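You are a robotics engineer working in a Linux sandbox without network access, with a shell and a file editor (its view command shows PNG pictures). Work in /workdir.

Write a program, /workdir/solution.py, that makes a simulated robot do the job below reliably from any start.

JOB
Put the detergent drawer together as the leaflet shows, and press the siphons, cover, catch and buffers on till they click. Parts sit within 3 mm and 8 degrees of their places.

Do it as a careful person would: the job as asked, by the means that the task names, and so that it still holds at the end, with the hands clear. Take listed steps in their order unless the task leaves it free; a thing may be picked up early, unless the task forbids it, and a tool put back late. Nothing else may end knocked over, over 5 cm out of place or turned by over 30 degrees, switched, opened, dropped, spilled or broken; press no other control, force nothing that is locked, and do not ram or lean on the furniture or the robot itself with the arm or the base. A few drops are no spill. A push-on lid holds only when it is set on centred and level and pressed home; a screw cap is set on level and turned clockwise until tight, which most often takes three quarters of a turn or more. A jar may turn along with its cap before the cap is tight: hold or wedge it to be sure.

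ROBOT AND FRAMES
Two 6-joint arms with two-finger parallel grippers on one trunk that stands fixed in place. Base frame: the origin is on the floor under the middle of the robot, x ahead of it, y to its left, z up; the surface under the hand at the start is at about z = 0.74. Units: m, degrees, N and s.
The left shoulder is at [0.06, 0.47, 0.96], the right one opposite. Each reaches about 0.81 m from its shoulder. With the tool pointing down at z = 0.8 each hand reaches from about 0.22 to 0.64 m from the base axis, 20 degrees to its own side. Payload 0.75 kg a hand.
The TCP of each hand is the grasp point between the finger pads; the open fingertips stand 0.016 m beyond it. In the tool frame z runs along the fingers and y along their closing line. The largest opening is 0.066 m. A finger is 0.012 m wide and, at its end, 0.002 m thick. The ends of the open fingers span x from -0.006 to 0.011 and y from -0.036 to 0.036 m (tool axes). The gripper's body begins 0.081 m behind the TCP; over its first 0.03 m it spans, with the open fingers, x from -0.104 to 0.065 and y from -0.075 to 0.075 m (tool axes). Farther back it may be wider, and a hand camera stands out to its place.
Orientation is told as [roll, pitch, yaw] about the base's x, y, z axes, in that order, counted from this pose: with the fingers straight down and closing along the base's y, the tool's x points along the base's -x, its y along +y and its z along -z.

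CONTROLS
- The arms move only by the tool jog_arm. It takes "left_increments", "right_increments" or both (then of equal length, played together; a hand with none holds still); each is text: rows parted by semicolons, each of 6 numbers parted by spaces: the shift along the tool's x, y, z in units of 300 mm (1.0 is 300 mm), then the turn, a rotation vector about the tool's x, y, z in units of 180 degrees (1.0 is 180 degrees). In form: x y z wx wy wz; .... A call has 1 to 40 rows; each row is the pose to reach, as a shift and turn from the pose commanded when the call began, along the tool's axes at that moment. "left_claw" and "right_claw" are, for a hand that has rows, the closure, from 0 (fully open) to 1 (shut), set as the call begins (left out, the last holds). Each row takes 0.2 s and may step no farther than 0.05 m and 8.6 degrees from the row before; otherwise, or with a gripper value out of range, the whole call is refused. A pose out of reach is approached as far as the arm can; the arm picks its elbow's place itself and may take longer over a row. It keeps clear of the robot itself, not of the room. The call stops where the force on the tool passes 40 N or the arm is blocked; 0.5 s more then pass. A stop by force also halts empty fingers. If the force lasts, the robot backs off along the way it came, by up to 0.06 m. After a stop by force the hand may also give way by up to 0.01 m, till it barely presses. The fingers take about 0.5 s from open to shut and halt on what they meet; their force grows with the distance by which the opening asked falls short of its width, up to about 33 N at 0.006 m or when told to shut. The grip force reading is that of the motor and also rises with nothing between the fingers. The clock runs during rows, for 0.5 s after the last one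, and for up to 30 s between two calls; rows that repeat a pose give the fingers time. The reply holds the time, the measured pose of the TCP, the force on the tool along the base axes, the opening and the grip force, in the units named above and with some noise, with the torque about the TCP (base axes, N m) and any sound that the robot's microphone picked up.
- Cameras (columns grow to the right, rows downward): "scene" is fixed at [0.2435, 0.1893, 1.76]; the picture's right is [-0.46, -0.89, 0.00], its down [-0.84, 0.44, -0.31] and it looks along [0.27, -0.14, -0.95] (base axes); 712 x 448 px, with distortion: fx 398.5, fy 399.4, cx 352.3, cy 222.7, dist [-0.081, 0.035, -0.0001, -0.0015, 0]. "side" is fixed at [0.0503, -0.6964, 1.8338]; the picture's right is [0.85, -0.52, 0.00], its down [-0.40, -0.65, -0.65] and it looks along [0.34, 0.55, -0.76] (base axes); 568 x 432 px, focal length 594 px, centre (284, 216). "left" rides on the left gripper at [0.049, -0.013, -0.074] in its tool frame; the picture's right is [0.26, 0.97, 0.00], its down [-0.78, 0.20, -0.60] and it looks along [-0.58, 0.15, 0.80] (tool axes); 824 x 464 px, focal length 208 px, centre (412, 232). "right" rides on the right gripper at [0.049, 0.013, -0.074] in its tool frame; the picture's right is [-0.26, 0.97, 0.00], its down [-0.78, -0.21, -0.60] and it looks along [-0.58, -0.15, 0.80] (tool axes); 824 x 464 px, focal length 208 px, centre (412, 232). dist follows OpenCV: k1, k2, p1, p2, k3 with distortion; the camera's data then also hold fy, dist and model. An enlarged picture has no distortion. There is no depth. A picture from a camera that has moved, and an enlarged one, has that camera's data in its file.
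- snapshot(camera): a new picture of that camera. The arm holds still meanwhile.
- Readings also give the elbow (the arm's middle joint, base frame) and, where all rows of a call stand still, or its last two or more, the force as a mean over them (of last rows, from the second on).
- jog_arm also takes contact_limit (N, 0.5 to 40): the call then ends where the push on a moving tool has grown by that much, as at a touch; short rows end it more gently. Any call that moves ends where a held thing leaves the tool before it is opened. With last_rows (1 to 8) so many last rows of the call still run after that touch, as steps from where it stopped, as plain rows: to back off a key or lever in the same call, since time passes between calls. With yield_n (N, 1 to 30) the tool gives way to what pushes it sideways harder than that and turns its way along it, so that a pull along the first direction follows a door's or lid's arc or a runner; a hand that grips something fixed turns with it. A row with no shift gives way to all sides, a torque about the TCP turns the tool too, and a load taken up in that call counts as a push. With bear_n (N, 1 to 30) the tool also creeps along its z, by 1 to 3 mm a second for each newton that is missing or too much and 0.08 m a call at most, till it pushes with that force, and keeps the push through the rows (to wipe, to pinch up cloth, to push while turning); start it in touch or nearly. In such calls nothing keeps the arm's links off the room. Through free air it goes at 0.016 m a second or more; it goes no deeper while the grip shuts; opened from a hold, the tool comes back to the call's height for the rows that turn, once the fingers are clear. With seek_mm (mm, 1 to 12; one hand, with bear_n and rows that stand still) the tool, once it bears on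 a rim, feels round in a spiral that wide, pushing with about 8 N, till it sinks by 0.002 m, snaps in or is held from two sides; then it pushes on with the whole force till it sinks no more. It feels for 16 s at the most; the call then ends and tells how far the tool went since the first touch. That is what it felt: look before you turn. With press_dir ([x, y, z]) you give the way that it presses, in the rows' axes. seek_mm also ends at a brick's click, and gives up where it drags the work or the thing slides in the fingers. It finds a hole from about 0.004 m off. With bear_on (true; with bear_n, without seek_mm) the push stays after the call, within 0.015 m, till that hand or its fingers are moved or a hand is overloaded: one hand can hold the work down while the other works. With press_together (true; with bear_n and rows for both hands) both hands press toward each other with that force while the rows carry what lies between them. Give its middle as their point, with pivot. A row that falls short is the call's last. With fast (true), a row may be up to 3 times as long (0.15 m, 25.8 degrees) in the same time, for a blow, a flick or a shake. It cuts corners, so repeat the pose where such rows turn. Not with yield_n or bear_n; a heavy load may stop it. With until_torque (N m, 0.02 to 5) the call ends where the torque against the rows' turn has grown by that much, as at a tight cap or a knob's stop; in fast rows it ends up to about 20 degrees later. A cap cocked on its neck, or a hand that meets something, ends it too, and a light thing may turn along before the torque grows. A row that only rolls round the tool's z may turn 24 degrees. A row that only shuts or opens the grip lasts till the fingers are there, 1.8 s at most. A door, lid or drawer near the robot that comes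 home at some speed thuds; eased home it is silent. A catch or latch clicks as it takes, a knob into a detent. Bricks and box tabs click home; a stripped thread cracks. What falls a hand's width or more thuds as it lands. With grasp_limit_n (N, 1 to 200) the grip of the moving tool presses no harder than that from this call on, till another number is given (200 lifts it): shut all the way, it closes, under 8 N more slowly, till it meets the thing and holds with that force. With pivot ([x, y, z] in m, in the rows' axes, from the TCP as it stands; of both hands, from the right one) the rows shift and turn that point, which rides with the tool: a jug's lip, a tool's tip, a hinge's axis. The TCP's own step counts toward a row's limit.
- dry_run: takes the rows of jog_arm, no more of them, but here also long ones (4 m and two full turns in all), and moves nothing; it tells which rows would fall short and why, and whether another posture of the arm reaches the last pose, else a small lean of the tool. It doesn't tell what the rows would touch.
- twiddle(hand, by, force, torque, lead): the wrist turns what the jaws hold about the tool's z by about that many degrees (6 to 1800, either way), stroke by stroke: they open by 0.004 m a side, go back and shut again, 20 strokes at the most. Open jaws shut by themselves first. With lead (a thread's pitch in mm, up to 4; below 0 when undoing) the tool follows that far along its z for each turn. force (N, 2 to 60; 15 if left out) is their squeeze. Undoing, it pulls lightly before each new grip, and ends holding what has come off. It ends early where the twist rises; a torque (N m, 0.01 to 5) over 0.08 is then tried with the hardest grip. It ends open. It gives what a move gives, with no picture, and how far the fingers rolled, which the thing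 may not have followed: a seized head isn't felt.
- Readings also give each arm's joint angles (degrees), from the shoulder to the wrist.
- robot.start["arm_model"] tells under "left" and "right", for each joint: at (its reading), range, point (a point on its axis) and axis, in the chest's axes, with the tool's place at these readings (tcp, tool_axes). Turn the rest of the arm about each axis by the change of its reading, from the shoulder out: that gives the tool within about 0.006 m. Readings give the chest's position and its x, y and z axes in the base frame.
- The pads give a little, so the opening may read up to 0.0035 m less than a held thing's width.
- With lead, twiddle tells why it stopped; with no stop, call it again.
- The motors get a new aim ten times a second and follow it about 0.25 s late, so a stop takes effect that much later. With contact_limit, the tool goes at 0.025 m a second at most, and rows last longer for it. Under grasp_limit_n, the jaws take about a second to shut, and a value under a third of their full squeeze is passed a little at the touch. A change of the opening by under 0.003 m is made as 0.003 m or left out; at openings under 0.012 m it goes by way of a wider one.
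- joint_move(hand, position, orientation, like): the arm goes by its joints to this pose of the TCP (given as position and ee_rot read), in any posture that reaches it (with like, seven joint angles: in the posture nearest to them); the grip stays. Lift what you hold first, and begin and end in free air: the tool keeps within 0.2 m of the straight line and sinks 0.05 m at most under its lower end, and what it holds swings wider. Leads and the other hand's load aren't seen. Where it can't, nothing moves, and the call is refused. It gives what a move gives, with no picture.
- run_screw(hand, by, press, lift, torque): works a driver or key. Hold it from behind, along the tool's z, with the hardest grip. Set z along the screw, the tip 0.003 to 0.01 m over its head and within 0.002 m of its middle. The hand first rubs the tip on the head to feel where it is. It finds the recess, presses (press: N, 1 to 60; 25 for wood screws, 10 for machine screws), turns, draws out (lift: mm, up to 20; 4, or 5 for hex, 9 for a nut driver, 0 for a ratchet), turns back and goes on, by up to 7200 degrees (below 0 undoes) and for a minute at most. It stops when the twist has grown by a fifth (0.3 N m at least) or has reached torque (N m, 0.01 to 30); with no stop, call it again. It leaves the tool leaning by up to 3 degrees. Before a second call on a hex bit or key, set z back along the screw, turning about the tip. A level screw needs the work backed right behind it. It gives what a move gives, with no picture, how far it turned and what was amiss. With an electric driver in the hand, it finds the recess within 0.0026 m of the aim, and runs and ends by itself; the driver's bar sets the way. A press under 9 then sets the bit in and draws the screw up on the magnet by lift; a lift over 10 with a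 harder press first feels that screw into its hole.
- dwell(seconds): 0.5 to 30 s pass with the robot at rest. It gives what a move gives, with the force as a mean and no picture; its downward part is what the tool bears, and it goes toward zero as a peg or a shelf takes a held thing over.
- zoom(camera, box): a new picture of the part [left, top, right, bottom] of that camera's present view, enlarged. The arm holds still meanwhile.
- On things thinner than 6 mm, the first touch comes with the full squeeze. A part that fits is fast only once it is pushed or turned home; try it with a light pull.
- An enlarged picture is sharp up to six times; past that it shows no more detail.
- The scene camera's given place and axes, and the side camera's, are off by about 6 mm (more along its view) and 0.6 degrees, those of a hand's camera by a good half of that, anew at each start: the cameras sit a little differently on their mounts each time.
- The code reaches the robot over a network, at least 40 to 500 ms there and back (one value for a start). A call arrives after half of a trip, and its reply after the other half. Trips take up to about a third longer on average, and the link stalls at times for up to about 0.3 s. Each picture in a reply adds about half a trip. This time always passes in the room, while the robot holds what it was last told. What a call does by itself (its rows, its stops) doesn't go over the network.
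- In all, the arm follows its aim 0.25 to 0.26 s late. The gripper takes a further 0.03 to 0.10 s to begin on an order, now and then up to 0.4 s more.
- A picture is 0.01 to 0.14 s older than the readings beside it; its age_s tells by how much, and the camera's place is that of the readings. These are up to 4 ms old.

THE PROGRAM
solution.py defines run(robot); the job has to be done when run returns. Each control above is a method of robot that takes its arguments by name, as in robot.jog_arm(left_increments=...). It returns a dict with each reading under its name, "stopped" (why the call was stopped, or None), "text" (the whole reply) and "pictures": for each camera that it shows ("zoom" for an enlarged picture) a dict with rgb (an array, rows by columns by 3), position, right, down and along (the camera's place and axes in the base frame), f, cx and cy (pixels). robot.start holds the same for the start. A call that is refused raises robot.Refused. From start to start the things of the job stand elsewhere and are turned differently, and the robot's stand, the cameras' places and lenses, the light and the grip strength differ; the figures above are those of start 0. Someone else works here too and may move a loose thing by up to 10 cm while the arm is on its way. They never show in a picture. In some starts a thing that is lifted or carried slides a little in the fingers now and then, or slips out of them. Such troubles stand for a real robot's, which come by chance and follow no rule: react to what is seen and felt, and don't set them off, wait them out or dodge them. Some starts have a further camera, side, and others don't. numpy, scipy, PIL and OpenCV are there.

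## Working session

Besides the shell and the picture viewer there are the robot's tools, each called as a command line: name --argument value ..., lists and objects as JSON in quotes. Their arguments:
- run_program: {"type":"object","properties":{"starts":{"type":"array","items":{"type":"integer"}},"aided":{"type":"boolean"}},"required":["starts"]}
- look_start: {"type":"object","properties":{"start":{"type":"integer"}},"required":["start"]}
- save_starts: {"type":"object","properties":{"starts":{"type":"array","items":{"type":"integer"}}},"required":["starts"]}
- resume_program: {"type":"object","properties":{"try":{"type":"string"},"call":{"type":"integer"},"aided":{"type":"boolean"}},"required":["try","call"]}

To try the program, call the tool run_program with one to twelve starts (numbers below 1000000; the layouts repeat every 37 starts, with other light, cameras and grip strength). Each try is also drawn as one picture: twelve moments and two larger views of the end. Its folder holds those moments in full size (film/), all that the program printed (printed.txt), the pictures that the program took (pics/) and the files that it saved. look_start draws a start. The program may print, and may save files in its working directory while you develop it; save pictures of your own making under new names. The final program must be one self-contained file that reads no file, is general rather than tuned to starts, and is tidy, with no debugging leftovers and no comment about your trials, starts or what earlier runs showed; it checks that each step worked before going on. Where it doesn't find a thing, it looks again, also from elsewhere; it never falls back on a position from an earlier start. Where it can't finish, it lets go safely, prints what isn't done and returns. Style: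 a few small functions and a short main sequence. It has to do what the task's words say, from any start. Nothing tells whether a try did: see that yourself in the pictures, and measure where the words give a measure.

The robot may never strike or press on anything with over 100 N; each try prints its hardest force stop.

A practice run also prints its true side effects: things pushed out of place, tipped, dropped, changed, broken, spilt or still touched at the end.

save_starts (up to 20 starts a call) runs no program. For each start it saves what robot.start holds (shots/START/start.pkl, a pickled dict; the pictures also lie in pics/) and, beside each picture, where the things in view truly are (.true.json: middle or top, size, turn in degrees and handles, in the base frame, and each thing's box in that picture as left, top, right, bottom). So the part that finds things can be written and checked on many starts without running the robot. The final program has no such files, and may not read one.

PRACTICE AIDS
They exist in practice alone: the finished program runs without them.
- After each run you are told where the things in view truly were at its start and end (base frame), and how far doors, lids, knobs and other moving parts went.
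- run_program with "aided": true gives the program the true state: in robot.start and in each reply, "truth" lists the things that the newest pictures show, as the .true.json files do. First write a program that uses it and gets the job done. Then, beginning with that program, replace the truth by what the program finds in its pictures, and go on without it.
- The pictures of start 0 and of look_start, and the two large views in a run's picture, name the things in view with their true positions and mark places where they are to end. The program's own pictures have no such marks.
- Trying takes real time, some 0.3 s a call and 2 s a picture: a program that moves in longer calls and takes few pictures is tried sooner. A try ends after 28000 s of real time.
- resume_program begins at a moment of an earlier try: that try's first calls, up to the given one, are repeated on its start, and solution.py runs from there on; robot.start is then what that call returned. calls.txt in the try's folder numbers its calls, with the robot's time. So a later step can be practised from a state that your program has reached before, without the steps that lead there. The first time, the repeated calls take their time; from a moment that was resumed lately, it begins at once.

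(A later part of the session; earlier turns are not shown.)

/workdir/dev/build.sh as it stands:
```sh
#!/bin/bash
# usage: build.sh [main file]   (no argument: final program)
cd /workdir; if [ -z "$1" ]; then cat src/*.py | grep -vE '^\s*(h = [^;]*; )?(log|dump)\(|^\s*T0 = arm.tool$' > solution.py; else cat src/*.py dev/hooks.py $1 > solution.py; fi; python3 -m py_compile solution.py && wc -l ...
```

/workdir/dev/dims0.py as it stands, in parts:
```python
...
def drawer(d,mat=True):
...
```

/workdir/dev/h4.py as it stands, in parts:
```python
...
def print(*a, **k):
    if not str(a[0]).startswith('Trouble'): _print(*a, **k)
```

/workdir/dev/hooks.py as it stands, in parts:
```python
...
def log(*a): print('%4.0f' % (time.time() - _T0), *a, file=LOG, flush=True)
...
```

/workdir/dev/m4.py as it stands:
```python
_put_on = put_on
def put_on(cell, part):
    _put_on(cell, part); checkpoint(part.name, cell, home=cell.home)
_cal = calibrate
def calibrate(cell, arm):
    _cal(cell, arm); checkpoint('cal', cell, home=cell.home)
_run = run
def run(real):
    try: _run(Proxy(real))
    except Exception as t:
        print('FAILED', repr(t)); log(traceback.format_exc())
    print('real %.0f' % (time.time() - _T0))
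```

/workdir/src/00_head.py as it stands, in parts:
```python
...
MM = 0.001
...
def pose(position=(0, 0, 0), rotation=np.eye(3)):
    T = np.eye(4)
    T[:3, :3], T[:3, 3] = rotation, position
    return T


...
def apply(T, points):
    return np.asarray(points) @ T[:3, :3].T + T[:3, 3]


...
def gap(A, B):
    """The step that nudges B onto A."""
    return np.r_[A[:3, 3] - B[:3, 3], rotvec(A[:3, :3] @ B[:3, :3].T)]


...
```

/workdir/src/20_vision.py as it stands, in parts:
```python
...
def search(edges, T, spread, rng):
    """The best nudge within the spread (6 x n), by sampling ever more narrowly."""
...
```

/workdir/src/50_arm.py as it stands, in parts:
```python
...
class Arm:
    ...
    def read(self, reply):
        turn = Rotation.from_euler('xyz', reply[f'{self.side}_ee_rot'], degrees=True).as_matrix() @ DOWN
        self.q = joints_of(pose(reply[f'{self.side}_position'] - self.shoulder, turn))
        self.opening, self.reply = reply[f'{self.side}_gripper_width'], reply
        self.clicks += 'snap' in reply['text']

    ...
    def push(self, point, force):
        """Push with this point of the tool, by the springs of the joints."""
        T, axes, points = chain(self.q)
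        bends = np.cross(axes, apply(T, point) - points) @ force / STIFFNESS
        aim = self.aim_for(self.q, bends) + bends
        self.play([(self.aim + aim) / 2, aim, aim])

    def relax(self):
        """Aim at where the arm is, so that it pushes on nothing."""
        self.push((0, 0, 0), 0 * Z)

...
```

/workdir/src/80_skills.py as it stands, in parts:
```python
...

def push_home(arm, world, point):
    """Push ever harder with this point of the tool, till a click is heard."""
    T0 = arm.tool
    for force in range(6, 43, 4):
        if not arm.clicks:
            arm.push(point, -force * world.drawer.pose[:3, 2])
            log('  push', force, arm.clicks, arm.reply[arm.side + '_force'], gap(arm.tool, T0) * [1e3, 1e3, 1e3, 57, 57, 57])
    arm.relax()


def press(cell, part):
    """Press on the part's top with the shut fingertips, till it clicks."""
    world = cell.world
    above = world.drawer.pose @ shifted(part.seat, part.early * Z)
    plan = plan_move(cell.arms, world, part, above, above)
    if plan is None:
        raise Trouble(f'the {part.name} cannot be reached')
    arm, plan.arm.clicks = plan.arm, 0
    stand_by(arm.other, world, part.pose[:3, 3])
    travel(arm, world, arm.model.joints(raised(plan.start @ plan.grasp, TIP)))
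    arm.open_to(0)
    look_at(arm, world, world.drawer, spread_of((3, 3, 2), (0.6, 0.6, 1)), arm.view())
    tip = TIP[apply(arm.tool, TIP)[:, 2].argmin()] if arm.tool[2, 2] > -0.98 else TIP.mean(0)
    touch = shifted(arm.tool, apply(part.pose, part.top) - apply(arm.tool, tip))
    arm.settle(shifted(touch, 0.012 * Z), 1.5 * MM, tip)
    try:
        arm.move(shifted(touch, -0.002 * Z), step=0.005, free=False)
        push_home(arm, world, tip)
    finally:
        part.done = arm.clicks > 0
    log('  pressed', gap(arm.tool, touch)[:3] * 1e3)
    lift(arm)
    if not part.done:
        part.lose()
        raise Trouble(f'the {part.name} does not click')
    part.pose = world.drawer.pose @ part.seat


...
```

run_program --starts '[118]'

```text
start 118: the program ran to its end; ended at 1005 s after 561 calls; force stops 0; side effects: none; picture: runs/046_start118/film.png
truly, at the start (base frame, m): long divider middle [0.47, 0.194, 0.768], turned -3.0 degrees; long divider middle [0.467, 0.146, 0.768], turned -3.0 degrees; liquid gate middle [0.62, -0.292, 0.776], turned -81.0 degrees; prewash baffle middle [0.667, -0.285, 0.776], turned -81.0 degrees; powder sieve middle [0.628, -0.381, 0.771], turned -100.0 degrees; drawer front middle [0.577, 0.302, 0.77], turned -85.0 degrees; blue siphon middle [0.692, -0.186, 0.76], turned -61.0 degrees; pink siphon middle [0.522, -0.346, 0.76], turned -91.0 degrees; softener cover middle [0.543, -0.412, 0.749], turned -103.0 degrees; rubber buffer middle [0.484, -0.277, 0.748], turned -82.0 degrees; rubber buffer middle [0.416, -0.287, 0.748], turned -54.0 degrees; release catch middle [0.372, -0.258, 0.749], turned -80.0 degrees; divider holder middle [0.469, 0.172, 0.748], turned -93.0 degrees; detergent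 drawer middle [0.55, -0.082, 0.773], turned -90.0 degrees; gate holder middle [0.644, -0.289, 0.748], turned -81.0 degrees
truly, at the end (base frame, m): long divider middle [0.567, -0.077, 0.77], turned 90.0 degrees; long divider middle [0.521, -0.077, 0.77], turned -90.0 degrees; liquid gate middle [0.5, -0.098, 0.778], turned 1.0 degrees; prewash baffle middle [0.589, -0.057, 0.778], turned 0.0 degrees; powder sieve middle [0.589, -0.15, 0.778], turned -90.0 degrees; drawer front middle [0.544, 0.055, 0.778], turned -90.0 degrees; blue siphon middle [0.545, -0.161, 0.768], turned -92.0 degrees; pink siphon middle [0.544, -0.015, 0.768], turned -65.0 degrees; softener cover middle [0.545, -0.143, 0.802], turned -90.0 degrees; rubber buffer middle [0.495, -0.205, 0.787], turned -11.0 degrees; rubber buffer middle [0.595, -0.205, 0.787], turned -7.0 degrees; release catch middle [0.545, -0.205, 0.788], turned -89.0 degrees
The drawer is put together.
real 1600
```

```bash
cd /workdir && dev/build.sh dev/h4.py
```

```text
2145 solution.py
```

run_program --starts '[111,113,116,120]'

```text
start 111: the program ran to its end; ended at 3013 s after 1394 calls; force stops 0; side effects: none; picture: runs/047_start111/film.png
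truly, at the start (base frame, m): long divider middle [0.498, 0.311, 0.768], turned 2.0 degrees; long divider middle [0.5, 0.263, 0.768], turned 2.0 degrees; liquid gate middle [0.67, -0.213, 0.776], turned -85.0 degrees; prewash baffle middle [0.718, -0.209, 0.776], turned -85.0 degrees; powder sieve middle [0.634, -0.297, 0.771], turned -103.0 degrees; drawer front middle [0.596, 0.38, 0.77], turned -91.0 degrees; blue siphon middle [0.567, -0.186, 0.76], turned -105.0 degrees; pink siphon middle [0.53, -0.186, 0.76], turned -81.0 degrees; softener cover middle [0.551, -0.31, 0.749], turned -112.0 degrees; rubber buffer middle [0.416, -0.087, 0.748], turned -101.0 degrees; rubber buffer middle [0.483, -0.246, 0.748], turned -79.0 degrees; release catch middle [0.423, -0.254, 0.749], turned -89.0 degrees; divider holder middle [0.499, 0.289, 0.748], turned -88.0 degrees; detergent drawer middle [0.55, 0.018, 0.773], turned -90.0 degrees
truly, at the end (base frame, m): long divider middle [0.52, 0.016, 0.77], turned -92.0 degrees; long divider middle [0.565, 0.014, 0.77], turned 88.0 degrees; liquid gate middle [0.497, -0.003, 0.778], turned -3.0 degrees; prewash baffle middle [0.587, 0.034, 0.778], turned 179.0 degrees; powder sieve middle [0.584, -0.059, 0.778], turned -92.0 degrees; drawer front middle [0.547, 0.149, 0.778], turned -92.0 degrees; blue siphon middle [0.533, -0.052, 0.767], turned -102.0 degrees; pink siphon middle [0.545, 0.078, 0.768], turned -7.0 degrees; softener cover middle [0.54, -0.05, 0.802], turned -92.0 degrees; rubber buffer middle [0.488, -0.111, 0.787], turned -98.0 degrees; rubber buffer middle [0.617, -0.079, 0.752], turned -92.0 degrees; release catch middle [0.538, -0.112, 0.788], turned -91.0 degrees
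[ WARN:0@522.027] global loadsave.cpp:1063 imwrite_ Unsupported depth image for selected encoder is fallbacked to CV_8U.
real 4527 ['green gate+', 'yellow baffle+', 'blue siphon FAILED', 'cover+', 'far buffer FAILED', 'near buffer+']

start 113: the program ran to its end; ended at 2362 s after 1116 calls; force stops 0; side effects: none; picture: runs/047_start113/film.png
truly, at the start (base frame, m): long divider middle [0.555, 0.275, 0.768], turned 1.0 degrees; long divider middle [0.556, 0.227, 0.768], turned 1.0 degrees; liquid gate middle [0.653, -0.196, 0.776], turned -89.0 degrees; prewash baffle middle [0.701, -0.194, 0.776], turned -89.0 degrees; powder sieve middle [0.646, -0.324, 0.771], turned -78.0 degrees; drawer front middle [0.467, 0.345, 0.77], turned -97.0 degrees; blue siphon middle [0.595, -0.212, 0.76], turned -127.0 degrees; pink siphon middle [0.525, -0.192, 0.76], turned -112.0 degrees; softener cover middle [0.542, -0.328, 0.749], turned -96.0 degrees; rubber buffer middle [0.414, -0.118, 0.748], turned -58.0 degrees; rubber buffer middle [0.448, -0.182, 0.748], turned -110.0 degrees; release catch middle [0.412, -0.226, 0.749], turned -76.0 degrees; detergent drawer middle [0.55, 0.018, 0.773], turned -90.0 degrees
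truly, at the end (base frame, m): long divider middle [0.521, 0.015, 0.77], turned -91.0 degrees; long divider middle [0.566, 0.015, 0.77], turned 89.0 degrees; liquid gate middle [0.498, -0.004, 0.778], turned -2.0 degrees; prewash baffle middle [0.588, 0.035, 0.778], turned -2.0 degrees; powder sieve middle [0.586, -0.058, 0.778], turned -91.0 degrees; drawer front middle [0.546, 0.149, 0.778], turned -91.0 degrees; blue siphon middle [0.542, -0.069, 0.768], turned -127.0 degrees; pink siphon middle [0.545, 0.077, 0.768], turned -114.0 degrees; softener cover middle [0.543, -0.051, 0.802], turned -91.0 degrees; rubber buffer middle [0.491, -0.112, 0.787], turned -14.0 degrees; rubber buffer middle [0.591, -0.113, 0.787], turned 143.0 degrees; release catch middle [0.541, -0.113, 0.788], turned -90.0 degrees
[ WARN:0@639.282] global loadsave.cpp:1063 imwrite_ Unsupported depth image for selected encoder is fallbacked to CV_8U.
real 3663 ['yellow baffle+', 'blue siphon+', 'sieve+', 'far buffer+', 'front+']

start 116: the program ran to its end; ended at 3409 s after 1503 calls; force stops 1, the hardest at 46 N; side effects: none; picture: runs/047_start116/film.png
truly, at the start (base frame, m): long divider middle [0.578, 0.282, 0.768], turned -6.0 degrees; long divider middle [0.573, 0.234, 0.768], turned -6.0 degrees; liquid gate middle [0.648, -0.202, 0.776], turned -92.0 degrees; prewash baffle middle [0.695, -0.203, 0.776], turned -92.0 degrees; powder sieve middle [0.64, -0.307, 0.771], turned -98.0 degrees; drawer front middle [0.593, 0.406, 0.77], turned -73.0 degrees; blue siphon middle [0.595, -0.211, 0.76], turned -70.0 degrees; pink siphon middle [0.598, -0.173, 0.76], turned -87.0 degrees; softener cover middle [0.545, -0.325, 0.749], turned -103.0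 degrees; rubber buffer middle [0.546, -0.18, 0.748], turned -125.0 degrees; rubber buffer middle [0.465, -0.266, 0.748], turned -62.0 degrees; release catch middle [0.356, -0.167, 0.749], turned -105.0 degrees; detergent drawer middle [0.55, 0.018, 0.773], turned -90.0 degrees; divider holder middle [0.575, 0.261, 0.748], turned -96.0 degrees; gate holder middle [0.672, -0.203, 0.748], turned -92.0 degrees
truly, at the end (base frame, m): long divider middle [0.563, 0.016, 0.77], turned 89.0 degrees; long divider middle [0.518, 0.017, 0.77], turned -91.0 degrees; liquid gate middle [0.497, -0.003, 0.778], turned 0.0 degrees; prewash baffle middle [0.585, 0.036, 0.778], turned 0.0 degrees; powder sieve middle [0.584, -0.057, 0.778], turned 89.0 degrees; drawer front middle [0.542, 0.149, 0.778], turned -91.0 degrees; blue siphon middle [0.54, -0.068, 0.768], turned -50.0 degrees; pink siphon middle [0.542, 0.078, 0.768], turned -90.0 degrees; softener cover middle [0.54, -0.05, 0.802], turned -90.0 degrees; rubber buffer middle [0.457, -0.324, 0.749], turned -137.0 degrees; rubber buffer middle [0.406, -0.307, 0.748], turned -105.0 degrees; release catch middle [0.539, -0.112, 0.788], turned -90.0 degrees
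[ WARN:0@770.919] global loadsave.cpp:1063 imwrite_ Unsupported depth image for selected encoder is fallbacked to CV_8U.
real 5146 ['pink siphon+', 'cover+', 'sieve+', 'far buffer FAILED', 'near buffer FAILED', 'catch+']

start 120: the program ran to its end; ended at 2941 s after 1167 calls; force stops 0; side effects: none; picture: runs/047_start120/film.png
truly, at the start (base frame, m): long divider middle [0.549, 0.289, 0.768], turned -3.0 degrees; long divider middle [0.547, 0.241, 0.768], turned -3.0 degrees; liquid gate middle [0.646, -0.214, 0.776], turned -88.0 degrees; prewash baffle middle [0.694, -0.212, 0.776], turned -88.0 degrees; powder sieve middle [0.754, -0.299, 0.771], turned -76.0 degrees; drawer front middle [0.503, 0.413, 0.77], turned -54.0 degrees; blue siphon middle [0.532, -0.175, 0.76], turned -103.0 degrees; pink siphon middle [0.436, -0.172, 0.76], turned -117.0 degrees; softener cover middle [0.655, -0.332, 0.749], turned -69.0 degrees; rubber buffer middle [0.566, -0.228, 0.748], turned -76.0 degrees; rubber buffer middle [0.398, -0.163, 0.748], turned -101.0 degrees; release catch middle [0.464, -0.331, 0.749], turned -53.0 degrees; detergent drawer middle [0.55, 0.018, 0.773], turned -90.0 degrees; divider holder middle [0.548, 0.268, 0.748], turned -93.0 degrees
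truly, at the end (base frame, m): long divider middle [0.522, 0.018, 0.77], turned -91.0 degrees; long divider middle [0.566, 0.017, 0.77], turned 89.0 degrees; liquid gate middle [0.499, -0.003, 0.778], turned 0.0 degrees; prewash baffle middle [0.588, 0.037, 0.778], turned 179.0 degrees; powder sieve middle [0.587, -0.057, 0.778], turned 90.0 degrees; drawer front middle [0.547, 0.15, 0.778], turned -91.0 degrees; blue siphon middle [0.543, -0.067, 0.768], turned -88.0 degrees; pink siphon middle [0.55, -0.049, 0.767], turned 85.0 degrees; softener cover middle [0.543, -0.049, 0.802], turned -91.0 degrees; rubber buffer middle [0.38, -0.119, 0.749], turned -131.0 degrees; rubber buffer middle [0.592, -0.112, 0.787], turned -69.0 degrees; release catch middle [0.425, -0.136, 0.754], turned 88.0 degrees
[ WARN:0@657.876] global loadsave.cpp:1063 imwrite_ Unsupported depth image for selected encoder is fallbacked to CV_8U.
real 4371 ['yellow baffle+', 'pink siphon FAILED', 'sieve+', 'near buffer FAILED', 'catch FAILED']
```

```bash
cd /workdir; for r in 111 116 120; do echo == $r; grep -E "DROP|RESULT|TROUBLE|STOPPED|PLAN|poses|CHECKPOINT drop" runs/047_start$r/log.txt | awk '/DROP (far buffer|near buffer|catch)/{on=1} on{print} /RESULT/{on=0}' | sed -E "s/\['  File.*//; s/\[\"  File.*//" | cut -c1-150; done
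```

```text
== 111
2299 DROP far buffer 0.5
2330 CHECKPOINT drop far buffer call 814
2373   poses 1 []
2448   poses 0 []
2503   poses 0 []
2553   poses 0 []
2607   poses 8 [(0.38, 0.1), (0.21, -0.4)]
2617 PLAN far_buffer left cost 12.1 pinch P [ 0.   -0.97 -0.26] [ 0.    8.88 13.49] 0.018000000000000002
2640 TROUBLE the left arm does not reach 
2705   poses 1 []
2767   poses 0 []
2822   poses 0 []
2874   poses 0 []
2926   poses 8 [(0.43, 0.1)]
2932 PLAN far_buffer left cost 12.2 pinch P [ 0.   -0.97 -0.26] [ 0.    8.88 16.49] 0.018000000000000002
2966 TROUBLE the far buffer is not where it was 
3038   poses 1 []
3109   poses 0 []
3155   poses 0 []
3203   poses 0 []
3255   poses 8 [(0.47, 0.0)]
3264 PLAN far_buffer left cost 12.2 pinch P [ 0.    0.97 -0.26] [ 0.   -8.88 13.49] 0.018000000000000002
3302 TROUBLE the far buffer is not where it was 
3373   poses 1 []
3439   poses 0 []
3490   poses 0 []
3537   poses 0 []
3584   poses 8 [(0.52, 0.1), (0.38, 0.1)]
3597 PLAN far_buffer left cost 9.6 pinch P [-0.97  0.   -0.26] [ 8.88  0.   16.49] 0.018000000000000002
3634 TROUBLE the far buffer is not where it was 
3710   poses 1 []
3785   poses 0 []
3832   poses 0 []
3879   poses 0 []
3931   poses 6 [(0.55, 0.1)]
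3941 PLAN far_buffer left cost 8.5 pinch P [-0.97  0.   -0.26] [ 8.88  0.   16.49] 0.018000000000000002
3987 TROUBLE the fingers did not close on the far buffer 
3987 RESULT far buffer False
4051 DROP near buffer 0.1
4077 CHECKPOINT drop near buffer call 1248
4121   poses 6 [(1.56, 0.1), (1.17, -0.1), (0.52, 1.0)]
4141 PLAN near_buffer right cost 8.0 pinch P [ 0.    0.87 -0.5 ] [ 0.   -7.16 15.6 ] 0.018000000000000002
4260 RESULT near buffer True
== 116
1707 DROP far buffer 0.5
1737 CHECKPOINT drop far buffer call 647
1772   poses 4 [(0.07, 0.1)]
1790 TROUBLE the far buffer cannot be reached 
1860   poses 4 []
1932   poses 0 []
1985   poses 6 [(0.1, 0.0)]
1999 TROUBLE the far buffer cannot be reached 
2082   poses 6 [(0.04, 0.1)]
2095 TROUBLE the far buffer cannot be reached 
2176   poses 4 []
2250   poses 0 []
2303   poses 8 [(0.05, 0.0)]
2320 TROUBLE the far buffer cannot be reached 
2412   poses 4 []
2494   poses 0 []
2547   poses 3 []
2594   poses 0 []
2642   poses 8 []
2683   poses 2 []
2727   poses 0 []
2791   poses 2 [(0.21, 0.2)]
2808 PLAN far_buffer right cost 7.6 pinch P [-0.97  0.   -0.26] [ 8.88  0.   13.49] 0.018000000000000002
2864 TROUBLE the fingers did not close on the far buffer 
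2864 RESULT far buffer False
4585 DROP catch 1.0
4614 CHECKPOINT drop catch call 1343
4661   poses 16 [(1.82, -1.0), (1.48, 1.0), (1.23, 1.0), (1.0, 0.1), (0.78, 0.8)]
4684 PLAN catch right cost 3.3 pinch P [0. 0. 1.] [ 3.   0.  -4.5] 0.028
4993 RESULT catch True
== 120
2362 DROP near buffer 1.0
2400 CHECKPOINT drop near buffer call 711
2447   poses 2 []
2513   poses 12 [(0.45, 0.2), (0.38, 0.1), (0.14, -0.1)]
2536 TROUBLE the near buffer cannot be reached 
2626   poses 2 []
2668   poses 9 [(0.29, -0.2), (0.23, 0.4), (0.23, -0.1), (0.17, -0.1), (0.13, 0.1)]
2689 PLAN near_buffer right cost 13.9 pinch P [0. 1. 0.] [  0. -10.  14.] 0.018000000000000002
2717 TROUBLE the near buffer is not where it was 
2792   poses 2 []
2852   poses 6 [(0.4, 0.1), (0.29, -0.2)]
2865 TROUBLE the near buffer cannot be reached 
2958   poses 2 []
3012   poses 6 [(0.4, 0.1), (0.15, -0.1)]
3032 TROUBLE the near buffer cannot be reached 
3125   poses 4 []
3175   poses 3 []
3258   poses 0 []
3308   poses 0 []
3354   poses 0 []
3404   poses 0 []
3460   poses 10 []
3519   poses 0 []
3593   poses 8 [(0.7, -0.0)]
3607 TROUBLE the near buffer cannot be reached 
3607 RESULT near buffer False
3676 DROP catch 0.8
3711 CHECKPOINT drop catch call 980
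3759   poses 10 [(0.99, -0.0), (0.91, -0.2), (0.44, 0.0), (0.28, 0.2), (-0.11, 1.0)]
3763 TROUBLE the catch cannot be reached 
3838   poses 10 [(0.3, -0.0), (0.26, -0.2), (-0.02, -0.0), (-0.05, -0.0), (-0.06, 0.1)]
3842 TROUBLE the catch cannot be reached 
3922   poses 16 [(0.91, -0.0), (0.45, 0.0), (0.3, -0.1), (0.2, 0.1), (0.2, -0.0)]
3927 TROUBLE the catch cannot be reached 
4005   poses 7 [(1.01, -0.0), (0.51, 0.0), (0.33, -0.2), (0.26, -0.1), (-0.12, 0.2)]
4010 TROUBLE the catch cannot be reached 
4090   poses 14 [(0.97, -0.0), (0.4, 0.0), (0.1, -0.0), (-0.06, 1.0), (-0.09, 0.9)]
4096 TROUBLE the catch cannot be reached 
4096 RESULT catch False
```

```bash
cd /workdir && cat dev/mont.py | head -20; python3 - <<'E'
import cv2, numpy as np
L=['047_start111/drop_far_buffer','047_start116/drop_far_buffer','047_start120/drop_near_buffer','047_start120/drop_catch']
I=[cv2.imread(f'runs/{l}.jpg') for l in L]
cv2.imwrite('v/m.jpg', np.vstack([np.hstack(I[:2]),np.hstack(I[2:])]))
E
grep -E "RESULT|TROUBLE|STOPPED|PLAN|poses|opening" runs/047_start116/log.txt | awk '/RESULT far buffer/{on=1} on{print} /RESULT near/{on=0}' | sed -E "s/\['  File.*//; s/\[\"  File.*//" | cut -c1-150; grep -B6 -A3 STOPPED runs/047_start116/log.txt | cut -c1-200
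```

```text
import cv2,numpy as np,sys
def mont(files,out,cols=2,size=None):
    ims=[cv2.imread(f) if isinstance(f,str) else f for f in files]
    if size: ims=[cv2.resize(i,(size,int(i.shape[0]*size/i.shape[1])),interpolation=cv2.INTER_AREA) for i in ims]
    H=max(i.shape[0] for i in ims); W=max(i.shape[1] for i in ims)
    rows=(len(ims)+cols-1)//cols
    M=np.zeros((rows*H,cols*W,3),np.uint8)
    for k,i in enumerate(ims):
        M[k//cols*H:k//cols*H+i.shape[0],k%cols*W:k%cols*W+i.shape[1]]=i
    cv2.imwrite(out,M)
if __name__=='__main__':
    a=sys.argv[1:]
    mont(a[3:],a[0],int(a[1]),int(a[2]) or None)
2864 RESULT far buffer False
2889 PLAN near_buffer right cost 0.2 lean 0 [ 0.  -2.5 19.5] 0.018000000000000002 True
2906 TROUBLE the near buffer is not where it was 
2936 PLAN near_buffer right cost 0.2 lean 0 [ 0.  -2.5 19.5] 0.018000000000000002 True
2950 TROUBLE the near buffer is not where it was 
2981 PLAN near_buffer right cost 0.2 lean 0 [ 0.  -2.5 19.5] 0.018000000000000002 True
2995 TROUBLE the near buffer is not where it was 
3073   poses 3 []
3136   poses 0 []
3185   poses 3 []
3236   poses 7 []
3291   poses 8 []
3343   poses 6 []
3387   poses 0 []
3458   poses 12 [(0.92, -0.1)]
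3468 PLAN near_buffer right cost 9.3 pinch P [-0.97  0.   -0.26] [ 8.88  0.   13.49] 0.018000000000000002
3513   opening 14.1 of 18.000000000000004
3581 TROUBLE the near buffer is not in the fingers as it should be 
3733   poses 3 []
3806   poses 0 []
3854   poses 3 []
3906   poses 9 []
3958   poses 10 []
4013   poses 3 []
4063   poses 0 []
4140   poses 7 []
4196   poses 4 []
4242   poses 5 []
4294   poses 16 []
4333   poses 5 [(1.51, 0.0), (1.18, -0.0)]
4346 PLAN near_buffer right cost 9.1 pinch P [ 0.    0.87 -0.5 ] [ 0.   -7.16 15.6 ] 0.018000000000000002
4396   opening 13.899999999999999 of 18.000000000000004
4464 STOPPED stopped in row 3 (right hand): the force on the tool passed its limit at 46 N (the readings are from after the stop); the commanded pose 
4464 TROUBLE the right arm stopped: stopped in row 3 (right hand): the force on the tool passed its limit at 46 N (the readings are from after the sto
4464 RESULT near buffer False
4449    move r 1 q [  27.   46.   92.   63.   69. -137.] err [ 1.  -0.1  0.3] dq [-0.01 -0.11 -0.02 -0.11 -0.22  0.02] F [-2.4, -0.4, 5.3]
4449   lowered -2.0 -1.8691857789130852 -1.774017549586161 [1.52 0.21 1.45]
4452   push 6 0 [2.4, 4.2, 14.1] [ 0.24 -5.42 -3.8  -1.58 -1.7   1.42]
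4457 TEXT ['heard: thud']
4457   push 10 0 [1.1, -0.2, 3.6] [ -4.09 -28.06 -29.58  -7.17  -3.75   4.96]
4461   push 14 0 [-0.7, 6.6, 29.9] [ -5.93 -33.38 -35.62 -10.33  -6.56   8.28]
4464 STOPPED stopped in row 3 (right hand): the force on the tool passed its limit at 46 N (the readings are from after the stop); the commanded pose is now the measured one
4464 TEXT ['stopped in row 3 (right hand): the force on the tool passed its limit at 46 N (the readings are from after the stop); the commanded pose is now the measured one']
4464 TROUBLE the right arm stopped: stopped in row 3 (right hand): the force on the tool passed its limit at 46 N (the readings are from after the stop); the commanded pose is now the measured one [' 
4464 RESULT near buffer False
```

View /workdir/v/m.jpg

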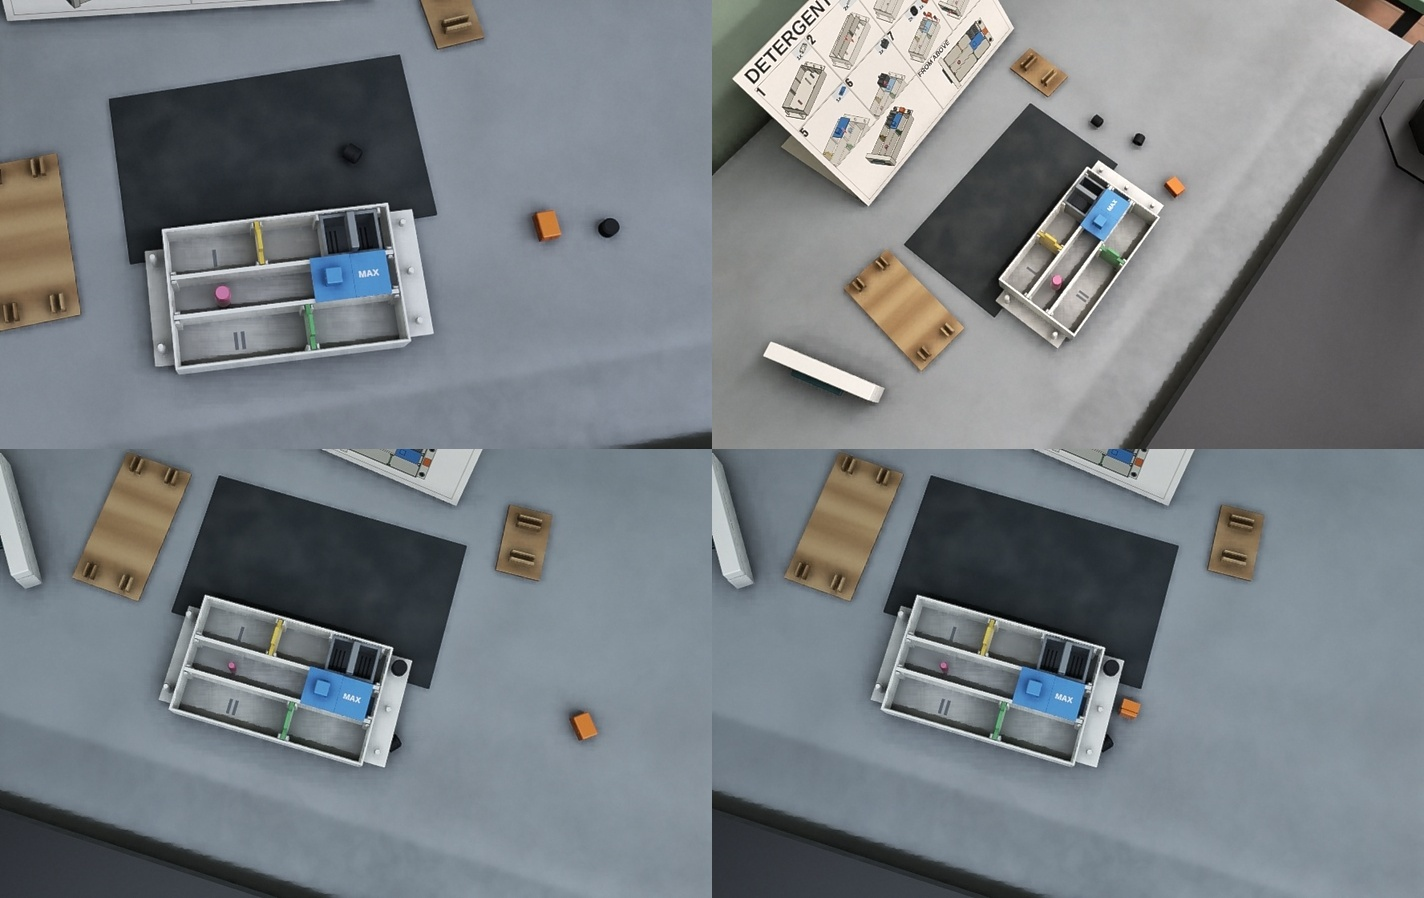

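```bash
cd /workdir && python3 - <<'E'
import glob,re,numpy as np,collections
D=collections.defaultdict(list)
for f in glob.glob('runs/04[4-7]*/log.txt')+glob.glob('runs/03[0-8]*/log.txt'):
    name=None;prev=None
    for l in open(f):
        if ' PLAN ' in l: name=l.split()[2].split('_')[-1]
        m=re.search(r' push (\d+) (\d+) \[.*?\] \[(.*?)\]',l)
        if m:
            v=np.array(m[3].split(),float); 
            if m[2]=='0': D[name].append((np.hypot(*v[:2]),-v[2],int(m[1]),f[5:18]))
for k,v in D.items():
    print(k,len(v),'side',[(round(float(a[0]),1),a[2],a[3]) for a in sorted(v,key=lambda a:-a[0])[:6]]); print('   down',[(round(float(a[1]),1),a[2],a[3]) for a in sorted(v,key=lambda a:-a[1])[:6]])
E
```

```text
siphon 115 side [(1.5, 14, '047_start111/'), (1.5, 18, '031_start17/l'), (1.5, 14, '046_start118/'), (1.5, 14, '045_start82/l'), (1.5, 10, '031_start18/l'), (1.5, 14, '032_start39/l')]
   down [(0.8, 18, '031_start17/l'), (0.7, 14, '037_start49/l'), (0.7, 14, '045_start84/l'), (0.7, 14, '037_start48/l'), (0.6, 14, '031_start17/l'), (0.6, 14, '047_start111/')]
cover 56 side [(431.0, 6, '030_start6/lo'), (430.5, 6, '030_start10/l'), (430.0, 6, '030_start7/lo'), (426.6, 10, '030_start8/lo'), (426.6, 6, '030_start8/lo'), (420.4, 6, '030_start5/lo')]
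   down [(5.2, 6, '045_start79/l'), (1.6, 6, '032_start43/l'), (1.5, 10, '032_start39/l'), (1.4, 6, '045_start82/l'), (1.3, 10, '031_start15/l'), (1.3, 6, '045_start76/l')]
buffer 115 side [(33.9, 14, '047_start116/'), (28.4, 10, '047_start116/'), (5.4, 6, '047_start116/'), (1.1, 10, '031_start12/l'), (1.1, 14, '031_start12/l'), (1.1, 10, '045_start83/l')]
   down [(35.6, 14, '047_start116/'), (29.6, 10, '047_start116/'), (5.9, 14, '037_start46/l'), (5.5, 10, '037_start46/l'), (5.3, 6, '037_start46/l'), (3.8, 6, '047_start116/')]
catch 96 side [(452.8, 10, '030_start10/l'), (452.8, 6, '030_start10/l'), (451.7, 10, '030_start7/lo'), (451.5, 6, '030_start7/lo'), (450.4, 14, '030_start6/lo'), (450.4, 10, '030_start6/lo')]
   down [(6.4, 10, '032_start56/l'), (5.6, 6, '032_start56/l'), (1.0, 14, '045_start79/l'), (0.9, 10, '031_start18/l'), (0.7, 10, '045_start79/l'), (0.7, 18, '045_start82/l')]
pink 7 side [(419.2, 6, '030_start9/lo'), (419.1, 10, '030_start9/lo'), (411.4, 10, '030_start7/lo'), (411.2, 6, '030_start7/lo'), (410.4, 6, '030_start10/l'), (406.6, 6, '030_start6/lo')]
   down [(-786.8, 6, '030_start10/l'), (-788.4, 10, '030_start7/lo'), (-788.6, 6, '030_start7/lo'), (-788.7, 10, '030_start9/lo'), (-788.8, 6, '030_start9/lo'), (-789.1, 10, '030_start6/lo')]
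blue 11 side [(437.3, 6, '030_start6/lo'), (437.1, 6, '030_start10/l'), (436.9, 10, '030_start10/l'), (435.2, 10, '030_start7/lo'), (434.9, 6, '030_start7/lo'), (429.6, 6, '030_start8/lo')]
   down [(-786.1, 10, '030_start10/l'), (-786.2, 6, '030_start10/l'), (-787.9, 6, '030_start8/lo'), (-788.3, 6, '030_start5/lo'), (-788.3, 14, '030_start5/lo'), (-788.4, 10, '030_start5/lo')]
far 12 side [(499.5, 6, '030_start6/lo'), (499.4, 10, '030_start6/lo'), (498.0, 10, '030_start10/l'), (497.7, 6, '030_start10/l'), (497.6, 6, '030_start7/lo'), (497.5, 14, '030_start7/lo')]
   down [(-778.2, 10, '030_start10/l'), (-778.4, 14, '030_start7/lo'), (-778.5, 10, '030_start6/lo'), (-778.5, 6, '030_start10/l'), (-778.7, 10, '030_start7/lo'), (-778.8, 6, '030_start6/lo')]
near 12 side [(408.4, 10, '030_start10/l'), (408.3, 6, '030_start10/l'), (407.7, 6, '030_start7/lo'), (406.5, 10, '030_start6/lo'), (406.5, 6, '030_start6/lo'), (406.5, 14, '030_start6/lo')]
   down [(-776.4, 10, '030_start10/l'), (-776.5, 6, '030_start10/l'), (-776.9, 6, '030_start8/lo'), (-776.9, 14, '030_start9/lo'), (-777.1, 10, '030_start9/lo'), (-777.1, 6, '030_start7/lo')]
```

```bash
cd /workdir && python3 - <<'E'
p='src/80_skills.py'; s=open(p).read()
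old=s[s.index('def push_home'):s.index('def press(')]
new='''def push_home(arm, world, point):
    """Push ever harder with this point of the tool, till a click is heard or the tool slides off."""
    T0 = arm.tool
    last = apply(arm.tool, point)
    for force in range(6, 43, 4):
        now = apply(arm.tool, point)
        if arm.clicks or np.linalg.norm((now - last) * [1, 1, 0.25]) > 4 * MM:
            break
        last = now
        arm.push(point, -force * world.drawer.pose[:3, 2])
        log('  push', force, arm.clicks, arm.reply[arm.side + '_force'], gap(arm.tool, T0) * [1e3, 1e3, 1e3, 57, 57, 57])
    arm.relax()


'''
s=s.replace(old,new); open(p,'w').write(s)
E
dev/build.sh dev/m4.py; grep -h " push [0-9]* 1 " runs/04[4-7]*/log.txt | awk '{print $3}' | sort -n | uniq -c; rm -rf runs/03[0-9]_*/pics runs/04[0-3]_*/pics
```

```text
2125 solution.py
     10 6
     37 10
     28 14
     12 18
      1 22
```

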